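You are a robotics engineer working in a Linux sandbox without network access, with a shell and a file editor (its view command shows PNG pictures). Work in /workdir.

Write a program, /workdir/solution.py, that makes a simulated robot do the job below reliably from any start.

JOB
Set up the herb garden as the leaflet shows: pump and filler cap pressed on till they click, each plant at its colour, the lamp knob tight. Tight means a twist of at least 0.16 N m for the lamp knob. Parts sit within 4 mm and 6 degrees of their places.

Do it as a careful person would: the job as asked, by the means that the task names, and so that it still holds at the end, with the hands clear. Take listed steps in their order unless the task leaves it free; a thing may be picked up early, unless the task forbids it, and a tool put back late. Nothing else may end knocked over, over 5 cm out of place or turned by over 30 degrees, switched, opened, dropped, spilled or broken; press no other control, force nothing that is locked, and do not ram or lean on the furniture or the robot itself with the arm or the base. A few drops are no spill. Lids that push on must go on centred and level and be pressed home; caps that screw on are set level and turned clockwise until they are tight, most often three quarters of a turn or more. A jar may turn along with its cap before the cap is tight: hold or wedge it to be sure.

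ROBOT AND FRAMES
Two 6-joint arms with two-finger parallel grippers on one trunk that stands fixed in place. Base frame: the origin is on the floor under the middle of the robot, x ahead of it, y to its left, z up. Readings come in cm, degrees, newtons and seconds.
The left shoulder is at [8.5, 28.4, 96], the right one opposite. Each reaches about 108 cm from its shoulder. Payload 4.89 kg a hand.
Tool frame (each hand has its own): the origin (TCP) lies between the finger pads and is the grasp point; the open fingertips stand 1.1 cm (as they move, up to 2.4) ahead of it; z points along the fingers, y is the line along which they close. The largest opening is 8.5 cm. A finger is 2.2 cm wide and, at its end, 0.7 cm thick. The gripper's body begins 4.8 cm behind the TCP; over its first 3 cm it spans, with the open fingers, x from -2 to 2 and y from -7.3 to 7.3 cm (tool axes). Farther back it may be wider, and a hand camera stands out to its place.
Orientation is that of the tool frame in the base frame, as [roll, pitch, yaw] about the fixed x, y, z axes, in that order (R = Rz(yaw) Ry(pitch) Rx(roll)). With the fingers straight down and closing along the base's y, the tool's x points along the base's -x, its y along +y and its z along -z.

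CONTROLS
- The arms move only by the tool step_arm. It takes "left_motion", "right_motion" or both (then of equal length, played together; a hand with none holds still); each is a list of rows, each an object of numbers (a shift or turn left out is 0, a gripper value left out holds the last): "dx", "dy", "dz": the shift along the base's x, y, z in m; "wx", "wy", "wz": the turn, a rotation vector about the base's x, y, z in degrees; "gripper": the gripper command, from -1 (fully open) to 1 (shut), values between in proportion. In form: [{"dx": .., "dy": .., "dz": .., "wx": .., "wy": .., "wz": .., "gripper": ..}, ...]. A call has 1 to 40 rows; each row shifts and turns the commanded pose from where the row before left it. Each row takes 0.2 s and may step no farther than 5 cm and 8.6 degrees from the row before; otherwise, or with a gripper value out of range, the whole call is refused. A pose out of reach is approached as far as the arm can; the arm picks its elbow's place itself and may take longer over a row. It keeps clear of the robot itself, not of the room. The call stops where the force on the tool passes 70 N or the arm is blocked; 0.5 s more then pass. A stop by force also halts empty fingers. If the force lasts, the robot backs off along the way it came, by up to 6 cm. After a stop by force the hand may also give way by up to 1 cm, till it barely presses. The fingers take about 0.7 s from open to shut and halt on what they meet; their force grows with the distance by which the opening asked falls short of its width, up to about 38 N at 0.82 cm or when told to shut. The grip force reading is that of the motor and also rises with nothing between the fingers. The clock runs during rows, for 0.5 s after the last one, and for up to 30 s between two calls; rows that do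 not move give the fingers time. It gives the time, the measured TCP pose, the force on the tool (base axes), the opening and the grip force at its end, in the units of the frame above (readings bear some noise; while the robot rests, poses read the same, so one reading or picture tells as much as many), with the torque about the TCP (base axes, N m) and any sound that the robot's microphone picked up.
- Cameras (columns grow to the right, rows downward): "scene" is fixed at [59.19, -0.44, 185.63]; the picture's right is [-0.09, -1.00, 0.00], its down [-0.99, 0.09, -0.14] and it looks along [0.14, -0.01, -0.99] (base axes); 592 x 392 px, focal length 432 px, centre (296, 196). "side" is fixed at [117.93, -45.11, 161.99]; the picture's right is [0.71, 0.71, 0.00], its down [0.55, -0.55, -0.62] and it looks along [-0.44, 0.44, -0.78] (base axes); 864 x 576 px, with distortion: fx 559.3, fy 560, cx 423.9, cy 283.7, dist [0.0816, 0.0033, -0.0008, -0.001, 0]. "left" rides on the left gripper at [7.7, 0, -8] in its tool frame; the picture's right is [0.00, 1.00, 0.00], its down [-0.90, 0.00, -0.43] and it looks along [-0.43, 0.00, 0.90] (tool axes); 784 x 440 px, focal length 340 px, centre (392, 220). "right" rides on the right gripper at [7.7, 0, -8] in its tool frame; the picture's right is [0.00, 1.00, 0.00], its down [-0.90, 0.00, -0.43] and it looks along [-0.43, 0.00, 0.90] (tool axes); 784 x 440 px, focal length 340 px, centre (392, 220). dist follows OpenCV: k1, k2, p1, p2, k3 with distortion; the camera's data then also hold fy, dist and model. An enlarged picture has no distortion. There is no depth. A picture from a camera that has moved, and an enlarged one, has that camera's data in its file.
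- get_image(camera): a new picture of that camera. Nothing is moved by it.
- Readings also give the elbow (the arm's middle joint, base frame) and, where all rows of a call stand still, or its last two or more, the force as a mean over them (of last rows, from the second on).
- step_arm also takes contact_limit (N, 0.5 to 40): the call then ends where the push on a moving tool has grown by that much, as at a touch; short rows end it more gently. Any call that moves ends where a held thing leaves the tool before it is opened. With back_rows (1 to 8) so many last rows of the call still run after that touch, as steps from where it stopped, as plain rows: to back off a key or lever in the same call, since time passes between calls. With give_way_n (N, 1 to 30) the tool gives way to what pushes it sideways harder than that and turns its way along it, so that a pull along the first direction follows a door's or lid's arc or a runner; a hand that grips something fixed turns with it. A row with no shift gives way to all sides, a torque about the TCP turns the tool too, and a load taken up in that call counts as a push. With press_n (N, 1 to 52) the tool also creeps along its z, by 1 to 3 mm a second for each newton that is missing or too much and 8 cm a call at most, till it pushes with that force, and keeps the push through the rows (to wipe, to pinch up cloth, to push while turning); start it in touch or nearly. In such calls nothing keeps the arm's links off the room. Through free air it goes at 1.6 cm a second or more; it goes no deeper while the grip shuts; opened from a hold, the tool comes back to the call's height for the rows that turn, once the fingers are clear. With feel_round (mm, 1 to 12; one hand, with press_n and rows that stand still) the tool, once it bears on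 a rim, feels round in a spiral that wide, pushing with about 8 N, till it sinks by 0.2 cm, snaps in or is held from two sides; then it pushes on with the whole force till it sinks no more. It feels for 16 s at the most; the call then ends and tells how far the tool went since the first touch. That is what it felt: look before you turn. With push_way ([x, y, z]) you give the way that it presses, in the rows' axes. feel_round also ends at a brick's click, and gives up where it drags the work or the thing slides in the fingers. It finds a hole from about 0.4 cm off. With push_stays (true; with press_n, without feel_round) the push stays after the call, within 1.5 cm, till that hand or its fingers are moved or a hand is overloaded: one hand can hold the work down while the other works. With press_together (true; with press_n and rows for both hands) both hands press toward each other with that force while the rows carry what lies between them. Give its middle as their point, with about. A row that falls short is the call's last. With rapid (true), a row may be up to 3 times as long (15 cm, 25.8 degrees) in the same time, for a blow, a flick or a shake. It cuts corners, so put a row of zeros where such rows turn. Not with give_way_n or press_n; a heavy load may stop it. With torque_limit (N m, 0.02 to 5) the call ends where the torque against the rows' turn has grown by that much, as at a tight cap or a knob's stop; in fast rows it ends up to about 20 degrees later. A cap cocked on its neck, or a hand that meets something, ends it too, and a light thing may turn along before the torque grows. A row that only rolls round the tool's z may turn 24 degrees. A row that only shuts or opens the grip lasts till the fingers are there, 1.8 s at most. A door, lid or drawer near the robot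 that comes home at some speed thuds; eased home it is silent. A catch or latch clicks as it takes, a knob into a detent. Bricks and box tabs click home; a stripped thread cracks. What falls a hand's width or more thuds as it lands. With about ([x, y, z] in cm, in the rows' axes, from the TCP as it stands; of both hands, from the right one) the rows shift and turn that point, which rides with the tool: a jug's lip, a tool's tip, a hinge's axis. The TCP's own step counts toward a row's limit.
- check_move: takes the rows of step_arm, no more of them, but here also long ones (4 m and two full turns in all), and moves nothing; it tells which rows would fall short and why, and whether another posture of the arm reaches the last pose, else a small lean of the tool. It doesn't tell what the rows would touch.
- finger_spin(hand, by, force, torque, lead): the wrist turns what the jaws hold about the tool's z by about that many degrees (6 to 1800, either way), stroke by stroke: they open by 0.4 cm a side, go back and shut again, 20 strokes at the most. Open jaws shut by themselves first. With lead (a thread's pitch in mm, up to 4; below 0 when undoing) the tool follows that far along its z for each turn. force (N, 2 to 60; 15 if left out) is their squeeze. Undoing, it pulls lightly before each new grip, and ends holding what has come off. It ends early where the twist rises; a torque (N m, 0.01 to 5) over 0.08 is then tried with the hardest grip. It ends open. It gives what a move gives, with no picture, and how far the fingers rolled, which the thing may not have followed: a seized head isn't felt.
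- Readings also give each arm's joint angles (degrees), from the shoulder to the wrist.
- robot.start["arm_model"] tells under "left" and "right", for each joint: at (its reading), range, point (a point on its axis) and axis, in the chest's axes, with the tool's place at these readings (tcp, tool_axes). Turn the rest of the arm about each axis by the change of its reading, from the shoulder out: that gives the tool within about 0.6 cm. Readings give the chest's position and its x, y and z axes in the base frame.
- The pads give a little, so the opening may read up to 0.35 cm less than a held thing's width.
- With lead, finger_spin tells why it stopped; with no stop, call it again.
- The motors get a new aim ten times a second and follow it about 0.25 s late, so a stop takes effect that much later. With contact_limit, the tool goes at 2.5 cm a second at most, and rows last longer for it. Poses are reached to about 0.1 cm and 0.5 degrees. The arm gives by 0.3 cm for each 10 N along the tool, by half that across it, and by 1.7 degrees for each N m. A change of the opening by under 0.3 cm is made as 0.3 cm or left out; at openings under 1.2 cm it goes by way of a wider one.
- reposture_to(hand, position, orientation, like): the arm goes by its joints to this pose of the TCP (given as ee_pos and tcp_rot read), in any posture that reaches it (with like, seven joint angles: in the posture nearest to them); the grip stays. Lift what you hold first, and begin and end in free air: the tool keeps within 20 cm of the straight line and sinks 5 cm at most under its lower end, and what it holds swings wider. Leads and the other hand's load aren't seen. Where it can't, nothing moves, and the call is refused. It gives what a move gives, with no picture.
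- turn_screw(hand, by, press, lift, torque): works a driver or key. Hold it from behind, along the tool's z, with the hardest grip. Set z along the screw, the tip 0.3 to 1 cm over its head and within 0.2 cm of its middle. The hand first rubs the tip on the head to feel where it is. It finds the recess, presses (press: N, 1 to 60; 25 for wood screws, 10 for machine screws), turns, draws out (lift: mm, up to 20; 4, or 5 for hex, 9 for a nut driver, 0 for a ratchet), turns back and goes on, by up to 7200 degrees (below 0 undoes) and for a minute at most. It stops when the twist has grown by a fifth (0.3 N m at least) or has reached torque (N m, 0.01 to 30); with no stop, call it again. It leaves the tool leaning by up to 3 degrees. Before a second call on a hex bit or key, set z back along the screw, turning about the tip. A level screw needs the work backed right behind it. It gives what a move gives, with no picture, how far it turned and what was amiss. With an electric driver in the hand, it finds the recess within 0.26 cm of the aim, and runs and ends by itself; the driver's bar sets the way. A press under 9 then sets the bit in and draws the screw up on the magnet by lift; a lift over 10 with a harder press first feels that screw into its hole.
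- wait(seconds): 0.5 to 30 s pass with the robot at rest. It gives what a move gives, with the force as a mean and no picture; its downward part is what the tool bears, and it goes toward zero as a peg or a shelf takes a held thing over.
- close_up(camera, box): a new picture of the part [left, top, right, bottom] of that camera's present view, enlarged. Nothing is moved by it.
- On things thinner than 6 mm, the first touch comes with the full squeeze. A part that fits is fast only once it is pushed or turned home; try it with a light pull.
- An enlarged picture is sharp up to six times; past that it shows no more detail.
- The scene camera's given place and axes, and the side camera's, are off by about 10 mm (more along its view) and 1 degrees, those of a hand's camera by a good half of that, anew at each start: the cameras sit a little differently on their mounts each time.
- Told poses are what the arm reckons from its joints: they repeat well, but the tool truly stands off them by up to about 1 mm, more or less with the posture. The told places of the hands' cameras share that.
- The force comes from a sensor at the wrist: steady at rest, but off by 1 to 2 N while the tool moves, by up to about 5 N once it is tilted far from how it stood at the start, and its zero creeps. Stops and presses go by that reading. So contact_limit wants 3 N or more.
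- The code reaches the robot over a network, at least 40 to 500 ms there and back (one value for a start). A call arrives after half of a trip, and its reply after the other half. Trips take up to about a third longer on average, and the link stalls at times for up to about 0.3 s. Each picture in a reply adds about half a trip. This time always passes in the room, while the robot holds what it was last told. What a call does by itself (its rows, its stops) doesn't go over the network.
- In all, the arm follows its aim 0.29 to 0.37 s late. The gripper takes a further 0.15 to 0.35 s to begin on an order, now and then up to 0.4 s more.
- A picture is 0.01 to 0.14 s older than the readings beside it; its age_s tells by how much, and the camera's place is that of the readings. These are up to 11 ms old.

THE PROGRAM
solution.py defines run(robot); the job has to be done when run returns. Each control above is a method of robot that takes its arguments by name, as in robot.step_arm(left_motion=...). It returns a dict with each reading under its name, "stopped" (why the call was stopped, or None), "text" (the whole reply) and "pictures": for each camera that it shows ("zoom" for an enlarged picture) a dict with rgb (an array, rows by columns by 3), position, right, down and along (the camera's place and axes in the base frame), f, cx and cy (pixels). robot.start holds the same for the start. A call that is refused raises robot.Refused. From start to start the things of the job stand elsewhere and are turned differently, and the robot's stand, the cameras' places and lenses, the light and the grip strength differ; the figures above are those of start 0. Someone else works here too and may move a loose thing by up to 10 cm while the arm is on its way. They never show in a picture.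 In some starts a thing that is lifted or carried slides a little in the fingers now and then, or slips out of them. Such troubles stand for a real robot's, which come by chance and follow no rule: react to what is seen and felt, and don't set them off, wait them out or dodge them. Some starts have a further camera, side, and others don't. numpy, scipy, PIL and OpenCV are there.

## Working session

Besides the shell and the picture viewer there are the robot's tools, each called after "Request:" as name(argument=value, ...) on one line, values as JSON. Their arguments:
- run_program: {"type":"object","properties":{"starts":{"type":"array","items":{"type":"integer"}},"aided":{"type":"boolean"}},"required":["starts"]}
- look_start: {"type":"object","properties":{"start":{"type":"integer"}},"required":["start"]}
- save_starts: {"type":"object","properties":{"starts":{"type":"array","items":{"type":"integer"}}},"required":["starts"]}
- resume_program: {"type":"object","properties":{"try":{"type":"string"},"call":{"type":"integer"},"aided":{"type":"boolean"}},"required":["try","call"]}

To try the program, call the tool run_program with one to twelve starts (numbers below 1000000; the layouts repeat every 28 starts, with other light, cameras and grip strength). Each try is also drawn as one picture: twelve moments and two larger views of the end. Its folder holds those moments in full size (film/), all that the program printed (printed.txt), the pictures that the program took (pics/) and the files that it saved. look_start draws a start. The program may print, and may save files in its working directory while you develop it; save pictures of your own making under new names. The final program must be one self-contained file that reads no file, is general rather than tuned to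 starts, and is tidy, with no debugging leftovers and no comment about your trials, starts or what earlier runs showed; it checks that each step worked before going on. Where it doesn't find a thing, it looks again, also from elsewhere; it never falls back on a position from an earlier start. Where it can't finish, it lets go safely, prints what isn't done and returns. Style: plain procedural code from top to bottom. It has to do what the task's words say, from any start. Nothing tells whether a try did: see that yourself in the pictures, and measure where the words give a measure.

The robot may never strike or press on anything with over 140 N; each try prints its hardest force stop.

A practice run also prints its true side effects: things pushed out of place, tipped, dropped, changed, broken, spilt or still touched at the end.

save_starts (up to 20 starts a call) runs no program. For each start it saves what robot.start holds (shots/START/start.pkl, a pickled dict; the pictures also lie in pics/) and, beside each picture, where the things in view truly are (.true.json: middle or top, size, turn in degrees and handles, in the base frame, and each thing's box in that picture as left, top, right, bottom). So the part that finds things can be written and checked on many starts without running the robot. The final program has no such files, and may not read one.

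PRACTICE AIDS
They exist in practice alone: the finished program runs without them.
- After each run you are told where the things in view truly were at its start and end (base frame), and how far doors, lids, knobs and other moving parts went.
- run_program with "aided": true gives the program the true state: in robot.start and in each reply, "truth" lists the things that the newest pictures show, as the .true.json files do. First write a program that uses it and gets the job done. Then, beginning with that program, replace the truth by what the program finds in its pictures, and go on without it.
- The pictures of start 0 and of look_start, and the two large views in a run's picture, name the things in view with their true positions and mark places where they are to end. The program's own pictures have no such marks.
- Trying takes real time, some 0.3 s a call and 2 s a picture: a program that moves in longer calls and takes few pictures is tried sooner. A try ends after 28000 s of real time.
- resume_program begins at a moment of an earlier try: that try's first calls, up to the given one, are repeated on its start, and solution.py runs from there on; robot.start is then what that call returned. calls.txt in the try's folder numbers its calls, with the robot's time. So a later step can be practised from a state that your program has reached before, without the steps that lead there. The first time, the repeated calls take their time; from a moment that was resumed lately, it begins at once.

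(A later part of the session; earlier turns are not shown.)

```bash
cd /workdir && cat src/e_handle.py
```

```text
# ---------------------------------------------------------------- handling parts

# How a part is gripped: where along its x; the yaws of the hand with the part's width there; the height of the
# fingertips on it; how far behind the tips the pads bear; the spare opening; and the hand's leans that will do.
GRIPS = {
    "pump": (0, {0: 3.6}, 1.3, 1.0, 1.4, (0, 5, 10, 15, 20, 25, 30)),
    "deck": (0, {-45: 2.9, -15: 2.9, 15: 2.9, 45: 2.9}, 0.8, 0.6, 1.6, (0, 4, 8, 12, 16, 20)),
    "cap": (0, {0: 3.65}, 0.2, 0.55, 1.4, (0, 5, 10, 15, 20, 25)),
    "basket": (0, {0: 3.6}, FLANGE + 0.15, 0.35, 1.0, (0, 5, 10)),
    "basil": (-0.1, dict.fromkeys(range(-60, 61, 15), 2.2), 4.55, 0.6, 2.4, (30, 24, 18)),
    "rosemary": (0, {0: 2.2}, 4.55, 0.6, 2.0, (0, 6, 12, 18, 24, 30)),
    "seed plug": (0, {0: 2.2}, 4.55, 0.6, 2.0, (0, 6, 12, 18, 24, 30)),
    "dome": (0, {0: 4.3}, 1.7, 1.0, 1.2, (0, 6, 12, 18, 24, 30)),
    "post": (0, {0: 2.0, 90: 1.4}, 13.0, 1.1, 2.4, (25, 30, 35, 40, 45, 50, 55, 60)),
    "lamp": (-3.2, {0: 2.6}, 0.25, 0.6, 2.0, (0, 5, 10, 15)),
    "knob": (0, {0: 2.75}, 0.3, 0.55, 1.4, (0, 6, 12, 18, 24, 30)),
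}
WIDE = ("deck", "lamp")
FASTENED = ("pump", "cap", "knob")

# Where along its axis a part that has fallen over can be gripped.
HOLDS = {"pump": (2.0,), "cap": (0.35, 1.1), "basket": (4.35, 2.0), "basil": (4.5,), "rosemary": (4.5,),
         "seed plug": (4.5,), "dome": (1.7,), "post": (13.0,), "knob": (0.35, 1.05)}


def alike(pose, period):
    return [pose @ upright((0, 0, 0), yaw) for yaw in range(0, 360, period)]


def fitting(name, goal):
    """The poses in which the part sits in its place as well as in this one."""
    return alike(goal, PERIODS[name] if name in KEYED else 15)


def goal_on(carrier, place):
    return upright(things[carrier][:3, 3], yaw_of(things[carrier])) @ place


def best_of(hand, poses, balls, names, floor, rise):
    """The cost and the index of the best of these tool poses. The hand also needs room up to the rise above it."""
    costs = np.full(len(poses), np.inf)
    for index, pose in enumerate(poses):
        if pose[2, 2] > -0.4 or abs(pose[2, 1]) > 0.35 or abs(heading(pose)) > 140:
            continue
        ways = [pose, shifted(pose, rise / 2 * Z), shifted(pose, rise * Z), backed(pose, 2), backed(pose, 5)]
        spare = min(slack(hand, way) for way in (pose, ways[2], shifted(pose, pose[:3, 2] * (-6, -6, 0))))
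        gap = clearance(hand, ways, balls, names, floor).min() if spare > 0.2 else -1
        if gap > 0.05:
            costs[index] = 1.5 / min(gap, 2.0) + 0.5 / min(spare, 2.0) + abs(heading(pose)) / 200
            costs[index] += abs(heading(pose) - heading(tool(hand))) / 400 + 10 * abs(pose[2, 1])
    return costs.min(), int(np.argmin(costs))


def grips(name, goal):
    """The ways to grip a part that is to go to the goal: each a cost, the tool's pose in the part's frame, a width."""
    x, widths, height, bearing, _, leans = GRIPS[kind(name)]
    if name == "knob" and goal[2, 3] > TABLE_HEIGHT + SHOULDER:
        leans = (0,)
    elif fallen(things[name]):
        bearings = (0.9, 0.5, 0.15, -0.2) if name == "post" else (0.9, 0.5, 0.15)
        return [(2 * (0.9 - bearing) + abs(abs(lean) % 90 - 45) / 30 + rank,
                 backed(pointing(up * Z, yaw, lean), fingertip(width) - bearing), width)
                for lean in range(-165, 180, 15) for yaw, width in widths.items() if yaw % 90 == 0
                for rank, up in enumerate(HOLDS.get(kind(name), ())) for bearing in bearings]
    ups = [height + bearing * np.cos(np.radians(lean)) + 1.1 * np.sin(np.radians(lean)) for lean in leans]
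    return [(abs(lean - leans[0]) / 15 + abs(yaw) / 30,
             backed(pointing((x, 0, up), yaw, lean), fingertip(width) - bearing), width)
            for lean, up in zip(leans, ups) for yaw, width in widths.items()]


def picks(hand, name, goal):
    """The grips with which the hand can take the part where it is: each a cost, grip, tool pose and width."""
    found, others = [], others_than(name)
    starts = alike(things[name], 45 if kind(name) == "basil" and fallen(things[name]) else PERIODS.get(kind(name), 15))
    for cost, grip, width in grips(name, goal):
        poses, balls = [pose @ grip for pose in starts], hand_balls(width + GRIPS[kind(name)][4])
        more, index = best_of(hand, poses, balls, others, floor_of(name), max(sunk.get(name, 0), 0) + 1.5)
        if more < np.inf:
            found.append((cost + more, grip, poses[index], width))
    return sorted(found, key=lambda entry: entry[0])


def choose_grip(hand, name, goal, depth, options=None):
    """The best of the picks, if any, with which the hand can bring the part to the goal: tool pose, width, opening."""
    best, least = None, np.inf
    for cost, grip, pose, width in picks(hand, name, goal) if options is None else options:
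        if cost + 1 < least:
            opening, places = width + GRIPS[kind(name)][4], [place @ grip for place in fitting(name, goal)]
            balls, floor = hand_balls(opening), goal[2, 3] + depth
            cost += best_of(hand, places, balls, others_than(name), floor, max(depth, 0) + 2)[0]
            if cost < least:
                best, least = (pose, width, opening), cost
    return best


def hands_for(name):
    """Both hands, first the one on the part's side."""
    return sorted(SIDES, key=lambda hand: -SIDES[hand] * things[name][1, 3])


def choose_hand(name, goal, depth):
    """A hand, if any, that can take the part and bring it to the goal."""
    return next((hand for hand in hands_for(name) if choose_grip(hand, name, goal, depth)), None)


def see(hand, name):
    """Take a picture and measure the thing and what it stands on. Gives how far it is from where it was thought."""
    before = things[name]
    view = look_around(hand)
    for other in carriers(name) if now.pop("just found", None) != name else []:
        view = find(hand, other, view)
    return distance(before, things[name])


def take_hold(hand, name, goal, depth):
    """Look at the part from just above, go down to it and shut the fingers on it. Gives the grip and width."""
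    settled = False
    for _ in range(5):
        choice = choose_grip(hand, name, goal, depth)
        if not choice:
            raise Trouble(f"the {hand} hand has no room or reach to grip the {name}")
        pose, width, opening = choice
        above = raised(hand, backed(pose, 8), 0)
        if settled and distance(tool(hand), above) < 3:
            break
        if abs(now[hand + "_width"] - opening) > 0.3:
            set_opening(hand, opening)
        travel(hand, above)
        settled = see(hand, name) < 1.5
    travel(hand, backed(pose, 5), rest=0)
    if move(hand, [pose], stride=0.3, rest=2, contact_limit=7)["stopped"]:
        raise Trouble(f"the fingers met something on their way down to the {name}")
    set_opening(hand, width - 0.45 if kind(name) == "dome" else 0)
    if abs(now[hand + "_width"] - width) > (1.3 if kind(name) == "basil" or fallen(things[name]) else 0.35):
        set_opening(hand, opening)
        raise Trouble(f"the fingers did not close on the {name}")
    grip = inverse(tool(hand)) @ things[name]
    if name not in WIDE:
        # The pads bring a slim part to their middle and line it up.
        grip = frame(grip[:3, 3] * (1, 0, 1), np.degrees(np.arctan2(grip[0, 2], grip[2, 2])) * Y)
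        grip = grip @ frame(turn=90 * Z * (name == "post" and width < 1.7))
    return grip, width


def pick_up(hand, name, goal, depth):
    grip, width = take_hold(hand, name, goal, depth)
    held[hand] = {"name": name, "grip": grip, "width": min(width, now[hand + "_width"]),
                  "origin": (stands_on.pop(name, None), things.pop(name), sunk.get(name, 0))}
    move(hand, [shifted(tool(hand), (max(sunk.pop(name, 0), 0) + 1.2) * Z)], stride=0.8)


def part_pose(hand):
    return tool(hand) @ held[hand]["grip"]


def measure_grip(hand, view):
    """See how the part sits in the fingers, in which it may have slid or turned. A clear dome shows too faintly."""
    name, before, pads = held[hand]["name"], part_pose(hand), carry(tool(hand), 1.5 * Z)
    if kind(name) == "dome":
        return
    look, spin = LOOKS[kind(name)], [Z] * (name in WIDE)
    pose, share = fit([view], look, before, [X, Y] + [Z] * (name == "knob"), spin, leeway=0.4)
    tries = []
    # The camera looks along the post, so its foot may seem in place even when it has slid far.
    if share < 0.75 or distance(pose, before) > 0.2 or name == "post":
        tries = [(pose, [X, Y], 0.08)]
        tries += [(turned(shifted(before, -drop * Z), pitch * tool(hand)[:3, 1], pads), [X, Y, Z], 0.12)
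                  for drop in np.arange(0, 3.7 if name == "post" else 1.3, 0.6) for pitch in (-6, 0, 6)]
    for start, shifts, handicap in tries:
        slid, more = fit([view], look, start, shifts, [X, Y] + spin, leeway=0.4, pivot=pads)
        if more - handicap > share and (name in ("knob", "post") or slid[2, 3] < before[2, 3] + 0.3):
            pose, share = slid, more - handicap
    if share > 0.5:
        held[hand]["grip"] = inverse(tool(hand)) @ pose


def tool_for(hand, goal, depth):
    """The best tool pose that has the held part at the goal."""
    name = held[hand]["name"]
    poses = [pose @ inverse(held[hand]["grip"]) for pose in fitting(name, goal)]
    cost, index = best_of(hand, [shifted(pose, 0.5 * Z) for pose in poses], hand_balls(now[hand + "_width"] + 1),
                          things, goal[2, 3] + depth, max(depth, 0) + 0.5)
    if cost == np.inf:
        raise Trouble(f"there is no room or reach to set the {name} in its place")
    return poses[index]


def hover(hand, carrier, place, depth, height):
    """Hold the part this high over its place and measure both. Gives the tool pose that has the part in its place."""
    for _ in range(4):
        above = raised(hand, shifted(tool_for(hand, goal_on(carrier, place), depth), height * Z), 0)
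        before = goal_on(carrier, place)
        travel(hand, above)
        view = picture(hand)
        measure_grip(hand, view)
        if held[hand]["name"] in KEYED or carrier == "lamp" and locate(view, carrier, 1):
            break
        find(hand, carriers(carrier)[0], view)
        if distance(tool(hand), above) < 1 and distance(before, goal_on(carrier, place)) < 1:
            break
    goal = tool_for(hand, goal_on(carrier, place), depth)
    if distance(tool(hand), shifted(goal, height * Z)) > 3:
        travel(hand, raised(hand, shifted(goal, height * Z), 0))
    return goal


def lower(hand, goal, height, force=4):
    """Come down on the goal from this height till the part touches. Gives how much too high it then stands."""
    move(hand, [shifted(goal, height * Z)], stride=1.5, rest=2)
    way = [shifted(goal, (height - 0.1) * Z), shifted(goal, -0.7 * Z)]
    if not move(hand, way, stride=0.12, contact_limit=force)["stopped"]:
        raise Trouble("it met nothing at its place")
    return tool(hand)[2, 3] - goal[2, 3]


def press(hand, force, **options):
    """Push the part down with this force, then ease off."""
    play(hand, [{}] * 10, press_n=force, push_way=[0, 0, -1], **options)
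    move(hand, [shifted(tool(hand), 0.025 * force * Z)], stride=0.3)


def feel_in(hand, goal, allowed):
    """Feel round on a rim for the way in. The part may end no more than so much too high."""
    press(hand, 9, feel_round=4)
    if tool(hand)[2, 3] - goal[2, 3] > allowed:
        raise Trouble("it did not go in")


def let_go(hand):
    """Open the fingers and draw the hand back."""
    name = held.pop(hand)["name"]
    set_opening(hand, min(now[hand + "_width"], max(GRIPS[kind(name)][1].values())) + GRIPS[kind(name)][4])
    move(hand, [backed(tool(hand), 3), raised(hand, backed(tool(hand), 8), 0)], stride=1.5, rest=2)


def set_down(hand, carrier, pose, depth):
    """Set the held part down at this pose: on the table, or so deep in the carrier."""
    name = held[hand]["name"]
    travel(hand, raised(hand, shifted(tool_for(hand, pose, depth), (max(depth, 0) + 2.5) * Z), 0))
    if not fallen(pose):
        measure_grip(hand, picture(hand))
    goal = tool_for(hand, pose, depth)
    if lower(hand, goal, max(depth, 0) + 1.2) > 0.6 * depth > 1:
        feel_in(hand, goal, 0.6 * depth)
    put_on(name, carrier, pose, depth)
    let_go(hand)


def push_clear(name):
    """Push a part that lies too near other things for a grip along the table into the open, with shut fingers."""
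    middle, others, options = middle_of(name, things[name]) * (1, 1, 0), others_than(name), []
    body = outline(name, things[name]) - middle
    for way in disc(1, 0)[::2]:
        line = [middle + (TABLE_HEIGHT + 0.5) * Z + way * step for step in np.arange((body @ way).min() - 2, 8)]
        room = clearance(None, [frame(point + way * 3) for point in line], np.array([(0, 0, 0.5, 0)]), others)
        for hand, yaw, lean in itertools.product(hands_for(name), range(-120, 121, 15), (0, 20, 40)):
            poses = [backed(pointing(point + 0.02 * lean * Z, yaw, lean), fingertip(0)) for point in line]
            if room.min() > 0.8 and line[-1][0] > table["front"] + 8 and min(slack(hand, pose) for pose in poses) > 1:
                gap = clearance(hand, poses + [backed(poses[0], 8)], hand_balls(0), others).min()
                options += [(min(room[-1], 9) + 4 * min(gap, 1) - lean / 20, hand, poses)] * bool(gap > 0.2)
    if name in stands_on or not options:
        raise Trouble(f"there is no room to grip the {name}")
    _, hand, poses = max(options, key=lambda option: option[0])
    set_opening(hand, 0)
    travel(hand, backed(poses[0], 8))
    move(hand, [poses[0], poses[-1]], stride=0.5, contact_limit=5)
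    move(hand, [backed(tool(hand), 8)], stride=1.5)
    things[name] = shifted(things[name], (poses[-1] - poses[3])[:3, 3])
    raise Lost("it was pushed into the open")


def make_ready(name, goal, depth):
    """Move a part that cannot go straight to the goal to a free spot of the table: nearer, or turned more upright."""
    start = (stands_on.get(name), things[name], sunk.get(name, 0))
    options = {hand: picks(hand, name, upright(TABLE_HEIGHT * Z)) for hand in hands_for(name)}
    spots = [upright((x, y, TABLE_HEIGHT)) for x, y in np.random.uniform((table["front"] + 6, -40), (95, 40), (250, 2))]
    gaps = clearance(None, spots, np.array([(0, 0, 1, 0)]), others_than(name))
    costs = [60 / np.clip(gap, 0.1, 12) + np.hypot(spot[0, 3] - 65, spot[1, 3]) / 10 for spot, gap in zip(spots, gaps)]
    spots = [spots[index] for index in np.argsort(costs)[:30]]
    ways = [(spot, goal, depth) for spot in spots if name != "post"]
    if fallen(things[name]):
        ways += [(turned(pose, yaw * Z, middle_of(name, pose)), *((goal, depth) if name == "post" else (spot, 0)))
                 for spot in spots[:12] for pose in resting(name, spot[:3, 3]) if 40 < tilt_of(pose) < 140
                 for yaw in range(0, 360, 45)]
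    for pose, onward, onward_depth in ways:
        low = TABLE_HEIGHT - pose[2, 3]
        hand = next((hand for hand in options if choose_grip(hand, name, pose, low, options[hand])), None)
        put_on(name, None, pose, low)
        leads_on = hand and choose_hand(name, onward, onward_depth)
        put_on(name, *start)
        if leads_on:
            pick_up(hand, name, pose, low)
            return set_down(hand, None, pose, low)
    push_clear(name)


def preview(hand, name, carrier, place):
    """Measure a part's place with the empty hand, since the camera will not see it once the part is in the hand."""
    for _ in range(3):
        before = goal_on(carrier, place)
        choice = name == "lamp" and choose_grip(hand, name, before, 0)
        if choice:
            travel(hand, raised(hand, shifted(before @ inverse(things[name]) @ choice[0], Z), 0))
        else:
            look_at(hand, things["tank"][:3, 3] + TANK_TOP * Z, 26)
        view = find(hand, carriers(carrier)[0], picture(hand))
        if choice:
            things["post"] = fit([view], LOOKS["post"], things["post"], [X, Y], floor=before[2, 3] - 3)[0]
        if distance(before, goal_on(carrier, place)) < 1:
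            return


def fetch(name, carrier, place, depth):
    """Pick the part up with a hand that can bring it to its place, and give that hand."""
    for _ in range(4):
        hand = choose_hand(name, goal_on(carrier, place), depth)
        if hand:
            break
        make_ready(name, goal_on(carrier, place), depth)
    else:
        raise Trouble(f"no hand can bring the {name} to its place")
    if name in KEYED:
        set_opening(hand, max(GRIPS[name][1].values()) + GRIPS[name][4])
        preview(hand, name, carrier, place)
    pick_up(hand, name, goal_on(carrier, place), depth)
    return hand


def recover(hand, name, homes):
    """Find a part that has left the fingers or is not where it was."""
    if hand in held:
        homes = homes + [held[hand]["origin"]]
        things[name] = part_pose(hand)
        let_go(hand)
    spot = np.r_[middle_of(name, things[name])[:2], TABLE_HEIGHT]
    put_on(name, None, upright(spot), 0)
    set_opening(hand, WIDE_OPEN)
    if find_fallen(hand, name, spot, homes):
        return
    for view in lookouts():
        pose = search_table(view, name, 3)
        if pose is not None and find_fallen("left" if pose[1, 3] > 0 else "right", name, middle_of(name, pose), homes):
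            return
    put_on(name, None, upright(spot), 0)
    raise Trouble("it was not found again")


def sits(hand, name):
    """Whether the part is seen where it has been put. A clear dome shows faintly, and may need more than one look."""
    for yaw in (40, -40, 0):
        view = picture(hand)
        locate(view, carriers(name)[0], 1)
        goal = things[name]
        if kind(name) != "dome":
            return locate(view, name, 1.5) and distance(goal, things[name]) < 0.9
        if fit([view_of(view, name)], LOOKS["dome"], goal, [X, Y], floor=floor_of(name), leeway=0.3)[1] > 0.35:
            return True
        look_at(hand, goal[:3, 3], 22, yaw)
    return False


def install(name, carrier, place, depth, height, seat):
    """Bring a part to its place on the carrier, seat it, and see that it sits there."""
    lost, seated = False, name not in FASTENED
    for attempt in range(8):
        try:
            if lost:
                recover(now["hand"], name, [(carrier, goal_on(carrier, place), depth)])
                lost = False
                if seated and distance(things[name], goal_on(carrier, place)) < 0.6 and tilt_of(things[name]) < 6:
                    return put_on(name, carrier, goal_on(carrier, place), depth)
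                seated = name not in FASTENED
            elif attempt:
                move(now["hand"], [raised(now["hand"], tool(now["hand"]), tool(now["hand"])[2, 3] + 3)], stride=1.0)
                if held and attempt % 2 == 0:
                    set_down(now["hand"], *held[now["hand"]]["origin"])
            hand = now["hand"] if held else fetch(name, carrier, place, depth)
            seat(hand, hover(hand, carrier, place, depth, height), depth)
            seated = True
            put_on(name, carrier, goal_on(carrier, place), depth)
            let_go(hand)
            if sits(hand, name) or name == "deck":
                return
            raise Lost("it is not seen at its place")
        except Trouble as trouble:
            lost = lost or isinstance(trouble, Lost)
            print(f"{name}: {trouble}")
    raise Trouble(f"the {name} could not be put in its place")
```

```bash
cd /workdir && cat src/f_steps.py
```

```text
# ---------------------------------------------------------------- the steps

KNOB_TORQUE, PITCH_MM = 0.25, 1


def click_on(hand, goal, _):
    """Press the part on till it clicks."""
    clicks = now["clicks"]
    high = lower(hand, goal, 2.0, 6)
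    if high < 0.5:
        press(hand, 32)
    if now["clicks"] == clicks:
        press(hand, 38, feel_round=4)
    if now["clicks"] == clicks:
        raise Trouble("it did not click")


def set_in(hand, goal, depth):
    """Lower the part into its place. Where it comes down on the rim, feel round for the way in."""
    if lower(hand, goal, depth + 0.6) > 0.4:
        feel_in(hand, goal, min(0.9, 0.7 * depth))


def fit_pump():
    install("pump", "tank", frame(SEAT_TOP * Z), 0, 9.5, click_on)


def fit_deck():
    place = frame(LEDGE * Z)
    for _ in range(3):
        install("deck", "tank", place, 0, 2.8, lambda hand, goal, _: set_in(hand, goal, TANK_TOP - LEDGE))
        things["deck"], share = fit([picture(now["hand"])], LOOKS["deck"], things["deck"], [X, Y, Z], [X, Y, Z])
        if share > 0.8 and tilt_of(things["deck"]) < 0.8 and abs(things["deck"][2, 3] - TABLE_HEIGHT - LEDGE) < 0.25:
            break
    else:
        raise Trouble("the deck does not lie flat in the tank")
    # From here on the tank is measured by the deck's rings.
    del things["pump"], stands_on["pump"], stands_on["deck"]
    things["deck"] = upright((*things["deck"][:2, 3], TABLE_HEIGHT + LEDGE), yaw_of(things["deck"]))
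    put_on("tank", "deck", things["deck"] @ inverse(place), 0)


def reach_to_stud(hand, tank):
    """The hand's spare reach where it holds the knob straight over the post of a tank that stands there."""
    return slack(hand, pointing(carry(tank, (SOCKET_X, 0, SOCKET_FLOOR + STUD_TOP + 4)), 0, 0))


def free_spot():
    """The best free place to which the tank can slide, so that a hand reaches straight down onto its post."""
    start, balls, others = things["tank"], part_balls("tank", np.eye(4)), others_than("deck")
    spots = [upright((x, y, TABLE_HEIGHT), yaw) for x in np.arange(table["front"] + 8, start[0, 3] + 1, 1.0)
             for y in start[1, 3] + np.arange(-8, 8.1, 1.0) for yaw in (-8, 0, 8)]
    spots = [spot for spot in spots if max(reach_to_stud(hand, spot) for hand in SIDES) > 1]
    costs = [3 * (reach_to_stud("right", spot) < 1) + 4 / np.clip(gap, 0.1, 3) + distance(start, spot) / 10
             + abs(yaw_of(spot)) / 20 for spot, gap in zip(spots, clearance(None, spots, balls, others))]
    need = min(0.5, clearance(None, [start], balls, others)[0] - 0.1)
    for index in np.argsort(costs)[:200]:
        for corner in (start, shifted(start, -5 * X), shifted(spots[index], 8 * X)):
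            if clearance(None, between(start, [corner, spots[index]], 1, 2), balls, others).min() > need:
                return corner, spots[index]
    raise Trouble("there is no room to bring the tank within reach")


def pull_tank():
    """Slide the tank nearer by the deck's neck: the knob can only be turned from straight above."""
    for _ in range(4):
        if max(reach_to_stud(hand, things["tank"]) for hand in SIDES) > 0.3:
            return
        try:
            goal = free_spot()[1] @ frame(LEDGE * Z)
            hand = choose_hand("deck", goal, 0) or now["hand"]
            grip, width = take_hold(hand, "deck", goal, 0)
            way = [pose @ frame(LEDGE * Z) @ inverse(grip) for pose in free_spot()]
            held[hand] = {"name": "deck", "grip": grip, "width": width}
            move(hand, way, stride=0.5, swing=1.5, contact_limit=15)
        except Trouble as trouble:
            print(f"tank: {trouble}")
        hand = now["hand"]
        if held:
            relocate("deck", upright((*part_pose(hand)[:2, 3], TABLE_HEIGHT + LEDGE), yaw_of(part_pose(hand))))
            let_go(hand)
        see(hand, "deck")
    raise Trouble("the tank could not be brought within reach")


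def fit_cap():
    install("cap", "deck", frame(CAP_FOOT * Z), 0, 3.5, click_on)


def fit_baskets():
    for number, ((x, y), _) in enumerate(RINGS, 1):
        install(f"basket {number}", "deck", frame((x, y, DECK_TOP - FLANGE)), FLANGE, FLANGE + 2, set_in)


def fit_plants():
    depth = BASKET_TOP - PLUG_FOOT
    for plant, colour in (("basil", "purple"), ("rosemary", "green"), ("seed plug", "orange")):
        baskets = [f"basket {number}" for number, ring in enumerate(RINGS, 1) if ring[1] == colour]
        for number, basket in enumerate(baskets, 1):
            install(f"{plant} {number}", basket, frame(PLUG_FOOT * Z), depth, depth + 1.5, set_in)


def fit_domes():
    for number, ((x, y), _) in enumerate([ring for ring in RINGS if ring[1] == "orange"], 1):
        install(f"dome {number}", "deck", frame((x, y, DECK_TOP)), 0, 4, lambda hand, goal, _: set_in(hand, goal, 2.0))


def fit_post():
    yaw = (yaw_of(things["block"]) + 45) % 90 - 45
    look_at("right", things["block"][:3, 3] + 8 * Z, 30, yaw)
    view = find("right", "block", picture("right"))
    poses = [things["block"] @ upright(HOLDER_FLOOR * Z, yaw) for yaw in (0, 90)]
    shares = [fit([view], LOOKS["post"], pose, [X, Y], floor=floor_of("post"), leeway=0.3)[1] for pose in poses]
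    things["post"] = poses[int(np.argmax(shares))]
    depth = TANK_TOP - SOCKET_FLOOR
    install("post", "tank", frame((SOCKET_X, 0, SOCKET_FLOOR)), depth, depth + 3.5, set_in)


def fit_lamp():
    install("lamp", "post", frame(SHOULDER * Z), 0, 4.0, lambda hand, goal, _: set_in(hand, goal, STUD_TOP - SHOULDER))


def screw_on(hand, goal, _):
    """Set the knob on the stud and turn it till it is down and stays put under the full twist."""
    grip, unloaded = held[hand]["grip"], now[hand + "_wrist_force"][2]
    lower(hand, goal, 1.8)
    for options in ({}, {"feel_round": 3}):
        press(hand, 7, **options)
        if tool(hand)[2, 3] - goal[2, 3] < 0.82:
            break
    else:
        # A light pull tells whether the thread has taken it all the same.
        move(hand, [shifted(tool(hand), 0.9 * Z)], stride=0.2, rest=4)
        if now[hand + "_wrist_force"][2] > unloaded - 2:
            raise Trouble("it did not go onto the stud")
        press(hand, 7)
    knob, stops = part_pose(hand), 0
    for count in range(12):
        reply = command("finger_spin", hand=hand, by=720, force=20, torque=KNOB_TORQUE, lead=PITCH_MM)
        seen, share = fit([picture(hand)], LOOKS["knob"], knob, [X, Y, Z])
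        if share < 0.5 and count == 0:
            raise Lost("it came off the stud")
        knob = seen if share >= 0.5 else part_pose(hand)
        down = knob[2, 3] - (goal @ grip)[2, 3] < 0.3
        stops = stops + 1 if down and "torque asked" in str(reply["stopped"]) else 0
        now["tight"] = stops >= 2 and reply["fingers rolled"] < 20
        if now["tight"]:
            return
        move(hand, [upright(knob[:3, 3], yaw_of(goal @ grip)) @ inverse(grip)], stride=0.3, rest=2)


def fit_knob():
    install("knob", "lamp", frame(HUB_TOP * Z), 0, 5.0, screw_on)
    if not now["tight"]:
        raise Trouble("the knob did not get tight")


def withdraw(hand):
    """Put back what the hand still holds and park it. Failing that, lower the load till it touches, and let go."""
    try:
        if hand in held:
            set_down(hand, *held[hand]["origin"])
        park(hand)
    except Trouble as trouble:
        print(f"{hand} hand: {trouble}")
        if held.pop(hand, None):
            move(hand, [shifted(tool(hand), (TABLE_HEIGHT - tool(hand)[2, 3]) * Z)], stride=0.4, contact_limit=5)
            set_opening(hand, now[hand + "_width"] + 1.5)
        move(hand, [raised(hand, backed(tool(hand), 8), 0)], stride=1.5)


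STEPS = [("finding the parts", survey), ("the pump", fit_pump), ("the deck", fit_deck),
         ("bringing the tank within reach", pull_tank), ("the filler cap", fit_cap), ("the baskets", fit_baskets),
         ("the plants", fit_plants), ("the domes", fit_domes), ("the post", fit_post), ("the lamp", fit_lamp),
         ("the knob", fit_knob)]


def run(robot):
    for known in (now, things, stands_on, sunk, held, gains, mounts, levels, table):
        known.clear()
    now.update(robot.start, robot=robot, hand="right", clicks=0)
    for index, (_, step) in enumerate(STEPS):
        try:
            step()
        except Exception as trouble:  # Whatever went wrong, the hand still has to let go and get clear.
            print(f"Stopped: {trouble}. Not done: {', '.join(what for what, _ in STEPS[index:])}.")
            break
    else:
        print("The herb garden is set up.")
    withdraw(now["hand"])
```

```bash
cd /workdir && tail -n 62 runs/039_start48/calls.txt | cut -c1-200; ls runs/039_start48/pics | grep png | tail -20; ls runs/039_start48/film
```

```text
119 287.6 s step_arm
120 287.6 s get_image
121 289.4 s step_arm
122 293.9 s step_arm
123 295.9 s step_arm
124 298.0 s step_arm
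125 302.9 s step_arm
126 302.9 s get_image
127 304.5 s step_arm
128 313.3 s step_arm
129 314.6 s step_arm
130 315.9 s step_arm
131 318.4 s step_arm
132 318.5 s get_image
133 322.9 s step_arm
134 323.0 s get_image
135 324.8 s step_arm
136 329.3 s step_arm
137 331.5 s step_arm
138 333.6 s step_arm
139 338.7 s step_arm
140 338.8 s get_image
141 340.3 s step_arm
142 348.2 s step_arm
143 357.7 s step_arm
144 358.6 s step_arm
145 360.1 s step_arm
146 362.5 s step_arm
147 362.5 s get_image
148 367.1 s step_arm
149 367.1 s get_image
150 368.9 s step_arm
151 373.4 s step_arm
152 375.4 s step_arm
153 377.5 s step_arm
154 382.0 s step_arm
155 382.0 s get_image
156 383.6 s step_arm
157 392.3 s step_arm
158 393.6 s step_arm
159 394.9 s step_arm
160 397.4 s step_arm
161 397.5 s get_image
162 401.6 s step_arm
163 401.6 s get_image
164 403.2 s step_arm
165 407.7 s step_arm
166 409.7 s step_arm
167 411.9 s step_arm
168 416.5 s step_arm
169 416.5 s get_image
170 418.9 s step_arm
171 420.3 s step_arm
172 421.7 s step_arm
173 423.1 s step_arm
174 424.5 s step_arm
175 425.9 s step_arm
176 427.2 s step_arm
177 436.0 s step_arm
178 442.6 s step_arm
179 444.0 s step_arm
180 445.9 s step_arm
099_left.png
101_left.png
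110_left.png
114_right.png
121_right.png
129_right.png
132_left.png
139_left.png
146_left.png
148_left.png
155_left.png
162_left.png
164_left.png
171_left.png
179_left.png
181_left.png
188_left.png
194_left.png
197_left.png
203_left.png
00_0s.png
01_40s.png
02_69s.png
03_87s.png
04_114s.png
05_135s.png
06_173s.png
07_203s.png
08_259s.png
09_313s.png
10_397s.png
11_446s.png
```

```bash
cd /workdir && python3 -c "
from PIL import Image
ims=[Image.open(f'runs/039_start48/pics/{n}_left.png') for n in ('188','194','197','203')]
W=Image.new('RGB',(784*2,880))
for i,im in enumerate(ims): W.paste(im,((i%2)*784,(i//2)*440))
W.save('v/a.png')"
```

```text
(no output)
```

View /workdir/v/a.png

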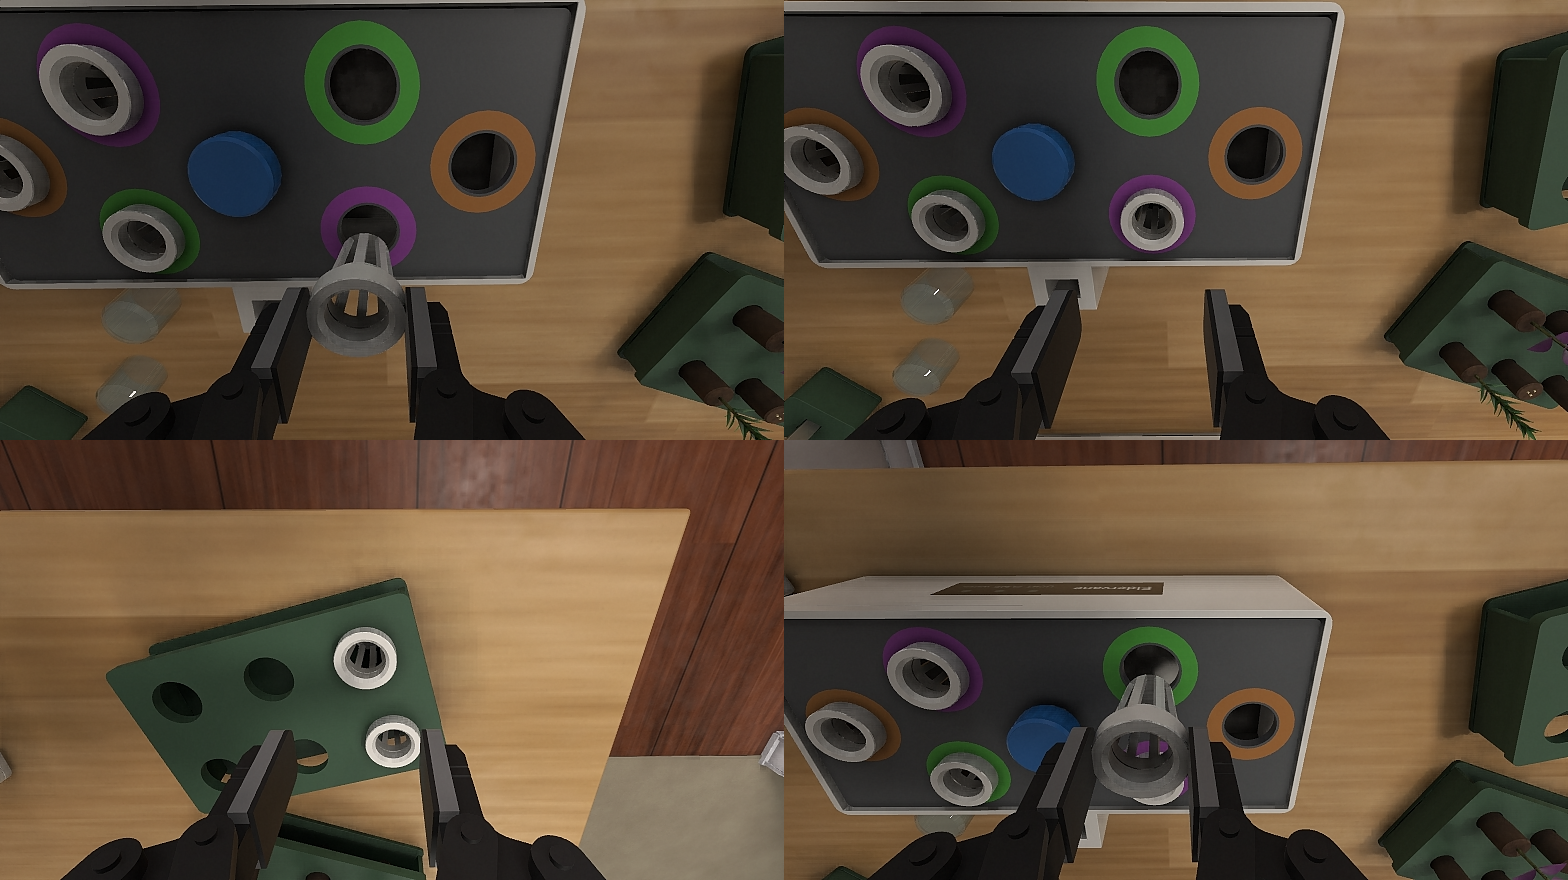

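```bash
cd /workdir && cat t17.py | head -70; ls t*.py; cat runs/039_start48/pics/203_left.json; cat src/b_vision.py
```

```text
import json
exec(open('show.py').read().split("if __name__")[0])
def cam(s): T=frame(s['position']); u,_,v=np.linalg.svd(np.array([s['right'],s['down'],s['along']],float)); T[:3,:3]=(u@v).T; return T
def foreign(f,ref):
    p=load('37s24')[ref]; restore(p); T=frame(now['right_ee_pos']); T[:3,:3]=tool('right')[:3,:3]; rel=inverse(cam(p['shown']))@T
    j=json.load(open(f+'.json')); T=cam(j)@rel
    now['right_ee_pos']=T[:3,3]; now['right_tcp_rot']=Rotation.from_matrix(T[:3,:3]).as_euler('xyz',degrees=True)
    return make_view('right',{**p['shown'],**j,'rgb':cv2.imread(f+'.png')[:,:,::-1]})
if __name__=='__main__':
  ims=[]
  for f in ('runs/036_start24/pics/359_right','runs/036_start24/pics/366_right'):
    v=foreign(f,321); p0=part_pose('right'); print(f[-9:],np.round(p0[:3,3],2)); res=[]
    for dz in (0,-.7,-1.4,-2.1):
        for pitch in (0,-4,4,-8,8):
            s=turned(shifted(p0,dz*Z),pitch*tool('right')[:3,1],carry(tool('right'),1.5*Z))
            pose,sh=fit([v],LOOKS['post'],s,[X,Y,Z],[X,Y],leeway=.4,pivot=carry(tool('right'),1.5*Z)); res.append((sh,dz,pitch,pose))
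    res.sort(key=lambda e:-e[0])
    for sh,dz,pi,pose in res[:4]: print('  %.2f'%sh,dz,pi,*[np.round(x,2) for x in difference(p0,pose)])
    measure_grip('right',v); print('  now:',*[np.round(x,2) for x in difference(p0,part_pose('right'))])
    ims+=[overlay(v,[('post',p0,0)],1)[:,300:490],overlay(v,[('post',res[0][3],0)],1)[:,300:490]]
  montage(ims,'v/a.png',4,1.5,['nominal','best']*2)
t1.py
t10.py
t11.py
t12.py
t13.py
t14.py
t15.py
t16.py
t17.py
t18.py
t19.py
t2.py
t20.py
t21.py
t3.py
t4.py
t5.py
t6.py
t7.py
t8.py
t9.py
{"position": [62.32, 4.13, 98.58], "right": [0.0098, 0.9999, -0.0034], "down": [0.8996, -0.0073, 0.4367], "along": [0.4366, -0.0073, -0.8996], "f": 339.5, "cx": 392.0, "cy": 220.0, "age_s": 0.121}# ---------------------------------------------------------------- pictures

def project(view, points, mount=None):
    """The pixels at which the view shows these points."""
    mount = mounts.get(view["camera"], np.zeros(6)) if mount is None else mount
    local = (carry(view["from_base"], points) - mount[:3]) @ frame(turn=mount[3:])[:3, :3].T
    return local[..., :2] / np.maximum(local[..., 2:], 0.5) * view["f"] + view["centre"]


def eye(view):
    return carry(inverse(view["from_base"]), mounts.get(view["camera"], np.zeros(6))[:3])


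def fingertip(width):
    """How far the fingertips stand ahead of the TCP at this opening."""
    return np.sqrt(5.715 ** 2 - (width / 2 - 0.6) ** 2) - 3.28


def fill(image, pixels, value=1):
    hull = cv2.convexHull(np.clip(pixels, -8000, 8000).astype(np.float32))
    cv2.fillConvexPoly(image, np.round(hull * 8).astype(np.int32), value, shift=3)


def make_view(camera, shown):
    """A picture, ready for measuring: even colours, the camera's data, and a mask of what the fingers leave free."""
    u, _, v = np.linalg.svd(np.array([shown["right"], shown["down"], shown["along"]], float))
    place = frame(shown["position"] - levels.get(camera, 0) * Z)
    place[:3, :3] = (u @ v).T
    rgb = cv2.GaussianBlur(np.asarray(shown["rgb"], np.float32), (0, 0), 0.7)
    if camera not in gains:
        red, green, blue = rgb.reshape(-1, 3).T + 1
        wood = (red > 1.1 * green) & (red < 1.5 * green) & (green > 1.25 * blue) & (green > 50)
        gains[camera] = np.array([125, 97, 65]) / np.median(rgb.reshape(-1, 3)[wood], axis=0)
    view = {"camera": camera, "from_base": inverse(place), "f": shown["f"],
            "centre": np.array([shown["cx"], shown["cy"]]) - 0.5,
            "rgb": rgb * gains[camera].astype(np.float32), "free": np.ones(rgb.shape[:2], np.uint8)}
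    if camera != "scene":
        half, tip = now[camera + "_width"] / 2, fingertip(now[camera + "_width"])
        margin = 0.12 if camera in mounts else 0.8
        pad = [(half, tip), (half + 0.7, tip), (half + 1.3, tip - 0.7), (half + 1.3, tip - 4), (half, tip - 4)]
        link = [(half + 0.2, tip - 3.9), (half + 3.2, tip - 4.5), (7, -6.5), (0.7, -6.5)]
        for side in (-1, 1):
            for shape, depth in ((pad, 1.1), (link, 1.5)):
                points = [(x, side * (y + dy), z + margin) for y, z in shape for dy in (-margin, margin)
                          for x in (-depth - margin, depth + margin)]
                fill(view["free"], project(view, carry(tool(camera), points)), 0)
    return view


def picture(camera):
    return make_view(camera, now["robot"].get_image(camera=camera)["pictures"][camera])


def outline(name, pose, margin=0.0):
    """Points all over the surface of a thing's solids."""
    points = []
    for x, y, hx, hy, radius, foot, top in SOLIDS[kind(name)]:
        heights = np.linspace(foot, top + margin, int((top - foot) / 2) + 2)
        rim = disc(radius + margin, 0)[::4] if radius + margin else np.zeros((1, 3))
        for px in np.linspace(x - hx, x + hx, int(np.ceil(hx)) + 1):
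            for py in np.linspace(y - hy, y + hy, int(np.ceil(hy)) + 1):
                points += [rim + (px, py, z) for z in heights]
    return carry(pose, np.concatenate(points))


def without(view, names):
    """The view with these known things, and what the hands hold, blanked out."""
    free, in_hand = view["free"].copy(), [(held[hand]["name"], part_pose(hand)) for hand in held]
    for name, pose in [(name, things[name]) for name in names] + in_hand:
        for points, _, _ in LOOKS[kind(name)]:
            fill(free, project(view, carry(pose, points)), 0)
    return {**view, "free": free}


def likeness(rgb, colour):
    """How well each pixel has this colour, from 0 to 1."""
    red, green, blue = np.moveaxis(rgb, -1, 0)
    total = red + green + blue + 15
    values = ((red - blue) / total, (2 * green - red - blue) / total, total / 3 - 5)
    result = np.ones(total.shape, np.float32)
    for value, (low, high), soft in zip(values, COLOURS[colour], (0.04, 0.04, 14)):
        result *= np.clip(np.minimum(value - low, high - value) / soft + 0.5, 0, 1)
    return result


def pieces(look, pose, floor):
    """The pieces of a look, in the part's frame, as far as they stand above the floor that hides the rest."""
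    for points, colour, use in look[::-1] if tilt_of(pose) > 135 else look:
        heights = carry(pose, points)[:, 2]
        if heights.max() > floor + 0.2:
            points = points + np.outer(np.maximum(floor - heights, 0), pose[2, :3])
            yield points, colour, use.split("/")[-fallen(pose)]


def top_view(view, corner, size, per_cm):
    """The picture laid out on a level plane (rows along x, columns along y), and where it is valid."""
    grid = np.mgrid[0:size[0], 0:size[1], 0:1].transpose(1, 2, 3, 0)[:, :, 0] / per_cm + corner
    pixels = project(view, grid).astype(np.float32)
    return (cv2.remap(view["rgb"], pixels, None, cv2.INTER_LINEAR),
            cv2.remap(view["free"], pixels, None, cv2.INTER_NEAREST).astype(np.float32))


def slide(view, look, poses, reach, floor, ground):
    """Slide the look, in each of these poses, over the view. Gives the best score and pose at every shift."""
    middle, camera = poses[0][:3, 3], eye(view)
    main = next(carry(poses[0], points) for points, _, use in pieces(look, poses[0], floor) if "area" in use)
    level = min(main[:, 2].max(), camera[2] - 4)
    per_cm = float(np.clip(70 / np.ptp(main, axis=0).max(), 3, 8 if max(reach) < 20 else 5))
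    drawn = []
    for pose in poses:
        rays = [(carry(pose, points) - camera, colour, use) for points, colour, use in pieces(look, pose, floor)]
        drawn.append([((camera + ray * (level - camera[2]) / np.minimum(ray[:, 2:], -3) - middle)[:, :2] * per_cm,
                       colour, use) for ray, colour, use in rays])
    band = max(2, int(0.8 * per_cm))
    spots = np.concatenate([spots for shapes in drawn for spots, _, use in shapes if "area" in use])
    low = np.floor(spots.min(axis=0)).astype(int) - band - 1
    size = np.ceil(spots.max(axis=0)).astype(int) + band + 2 - low
    steps = np.round(np.array(reach) * per_cm).astype(int)
    rgb, valid = top_view(view, np.r_[middle[:2] + (low - steps) / per_cm, level], size + 2 * steps, per_cm)
    colours = sorted({colour for _, colour, use in drawn[0] if "area" in use})
    masks = {colour: likeness(rgb, colour) * valid for colour in colours + [ground] * bool(ground)}

    def mean(colour, area):
        area = area.astype(np.float32)
        seen = cv2.matchTemplate(valid, area, cv2.TM_CCORR)
        return cv2.matchTemplate(masks[colour], area, cv2.TM_CCORR) / np.maximum(seen, 0.5 * area.sum() + 1)

    scores = []
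    kernel = cv2.getStructuringElement(cv2.MORPH_ELLIPSE, (2 * band + 1, 2 * band + 1))
    for shapes in drawn:
        labels = np.zeros(size, np.uint8)
        for spots, colour, use in shapes:
            fill(labels, (spots - low)[:, ::-1], colours.index(colour) + 1 if "area" in use else 99)
        total, weights = 0.0, 1e-6
        for label, colour in enumerate(colours, 1):
            inside = (labels == label).astype(np.uint8)
            around = (cv2.dilate(inside, kernel) > inside) & (labels < 99)
            weight = inside.sum() ** 0.25
            total, weights = total + weight * (mean(colour, inside) - mean(colour, around)), weights + weight
        score = total / weights
        if ground:
            body = (labels > 0).astype(np.uint8)
            score = score * (0.4 + 0.6 * mean(ground, cv2.dilate(body, kernel) > body))
        scores.append(score)
    return np.max(scores, axis=0), np.argmax(scores, axis=0), steps, per_cm


def search(view, look, poses, reach, floor=0.0, ground=None, count=1):
    """The places within reach of these poses where the view shows the look best, each as score and pose."""
    scores, best, steps, per_cm = slide(view, look, poses, reach, floor, ground)
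    found = []
    for _ in range(count):
        peak = np.unravel_index(np.argmax(scores), scores.shape)
        shift = np.r_[(peak - steps) / per_cm, 0]
        if max(reach) > 2 and np.linalg.norm(shift) > 1:
            found += search(view, look, [shifted(pose, shift) for pose in poses], (2, 2), floor, ground)
        else:
            found.append((float(scores[peak]), shifted(poses[best[peak]], shift)))
        cv2.circle(scores, (int(peak[1]), int(peak[0])), int(3 * per_cm), -1, -1)
    return sorted(found, key=lambda entry: -entry[0])


def nearest_edges(view, pixels, normals, colour, span):
    """How far out along each normal, within the span, a thing of this colour ends, and whether an edge shows there."""
    offsets = np.arange(-span - 2, span + 2.1, 0.5)
    lines = pixels[:, None] + offsets[None, :, None] * normals[:, None]
    rgb = np.mean([cv2.remap(view["rgb"], (lines + aside * normals[:, None, ::-1] * (1, -1)).astype(np.float32), None,
                             cv2.INTER_LINEAR, borderMode=cv2.BORDER_REPLICATE) for aside in (-1.3, 0, 1.3)], axis=0)
    change = np.linalg.norm((rgb[:, 2:] - rgb[:, :-2]) @ CONTRAST, axis=2)
    before, at, after = change[:, 2:-4], change[:, 3:-3], change[:, 4:-2]
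    like = likeness(rgb, colour)
    merit = np.sqrt(at) * (0.15 + 0.25 * like[:, :-8] + np.maximum(like[:, :-8] - like[:, 8:], 0))
    merit *= (at >= before) * (at >= after) * np.exp(-0.5 * (offsets[4:-4] / span) ** 2)
    best = np.arange(len(pixels)), np.argmax(merit, axis=1)
    fine = 0.25 * (before - after)[best] / np.minimum((before - 2 * at + after)[best], -1e-6)
    return offsets[4:-4][best[1]] + np.clip(fine, -0.25, 0.25), (at[best] > 3) & (merit[best] > 0)


def edges(view, look, pose, floor, leeway):
    """Points on the look's outlines, their outward directions in the picture, and the nearest edges that it shows.

    Also gives for each point whether an edge was seen, and the size of a cm in pixels there."""
    shapes = [(points, cv2.convexHull(project(view, carry(pose, points)).astype(np.float32), returnPoints=False)[:, 0],
               colour, use) for points, colour, use in pieces(look, pose, floor)]
    rims = [project(view, carry(pose, points[hull])).astype(np.float32) for points, hull, _, _ in shapes]
    rows = []
    for index, (points, hull, colour, use) in enumerate(shapes):
        if "edge" not in use or len(hull) < 3:
            continue
        free = view["free"].copy()
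        for other, (_, _, other_colour, other_use) in enumerate(shapes):
            if other > index and other_use != "area" or other < index and other_colour == colour and "area" in use:
                fill(free, rims[other], 0)
        sides = np.roll(rims[index], -1, axis=0) - rims[index]
        lengths = np.linalg.norm(sides, axis=1) + 1e-6
        ends = np.cumsum(lengths)
        along = np.linspace(0, ends[-1], int(np.clip(ends[-1] / 4, 12, 160)) * 2 + 1)[1::2]
        k = np.searchsorted(ends, along)
        share = ((ends[k] - along) / lengths[k])[:, None]
        model = points[hull[k]] * share + points[np.roll(hull, -1)[k]] * (1 - share)
        tangent = sides[k] / lengths[k, None]
        normal = tangent[:, ::-1] * (1, -1)
        pixels = project(view, carry(pose, model))
        scale = view["f"] / np.maximum(carry(view["from_base"] @ pose, model)[:, 2], 1)
        span = np.ceil(np.clip(leeway * np.median(scale), 2, 40))
        offset, seen = nearest_edges(view, pixels, normal, colour, span)
        near = (pixels[:, None] + np.array([-2, 2])[None, :, None] * normal[:, None]).astype(np.float32)
        shown = cv2.remap(free, near, None, cv2.INTER_NEAREST).all(axis=1)
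        rows.append(np.c_[model, normal, pixels + offset[:, None] * normal, seen, scale][shown])
    rows = np.concatenate(rows) if rows else np.zeros((0, 9))
    return rows[:, :3], rows[:, 3:5], rows[:, 5:7], rows[:, 7] > 0, rows[:, 8]


def fit(views, look, pose, shifts, turns=(), floor=0.0, leeway=0.5, pivot=None, with_mount=False):
    """Shift and turn the pose, along and about these axes, till the look's outlines lie on the views' edges.

    Gives the pose and the share of the outline that agrees. The camera's mount can be fitted along with it."""
    camera = views[0]["camera"]
    pivot = pose[:3, 3] if pivot is None else pivot
    shifts, turns = np.reshape(shifts, (-1, 3)), np.reshape(turns, (-1, 3))
    values = np.zeros(len(shifts) + len(turns))
    if with_mount:
        values = np.r_[values, mounts.setdefault(camera, np.zeros(6))]
    stiffness = np.r_[np.full(len(shifts), 1.0), np.full(len(values) - len(shifts), 0.1)]

    def posed(values):
        turn = values[len(shifts):len(shifts) + len(turns)] @ turns
        return shifted(turned(pose, turn, pivot), values[:len(shifts)] @ shifts)

    def misses(values):
        now_at, mount = posed(values), values[-6:] if with_mount else None
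        return np.concatenate([np.sum((project(view, carry(now_at, model), mount) - pixels) * normal, axis=1)
                               for view, (model, normal, pixels, _, _) in zip(views, found)])

    for width in np.geomspace(leeway, 0.08, 5):
        found = [edges(view, look, posed(values), floor, width) for view in views]
        seen, scale = (np.concatenate([entry[k] for entry in found]) for k in (3, 4))
        if seen.sum() < 12:
            return pose, 0.0
        values = least_squares(lambda v: np.r_[misses(v)[seen], stiffness * v], values, loss="cauchy", max_nfev=12,
                               f_scale=max(0.5, 0.25 * width * np.median(scale))).x
        if with_mount:
            mounts[camera] = values[-6:]
    return posed(values), float(np.mean(seen & (np.abs(misses(values)) < np.maximum(0.8, 0.04 * scale))))
```

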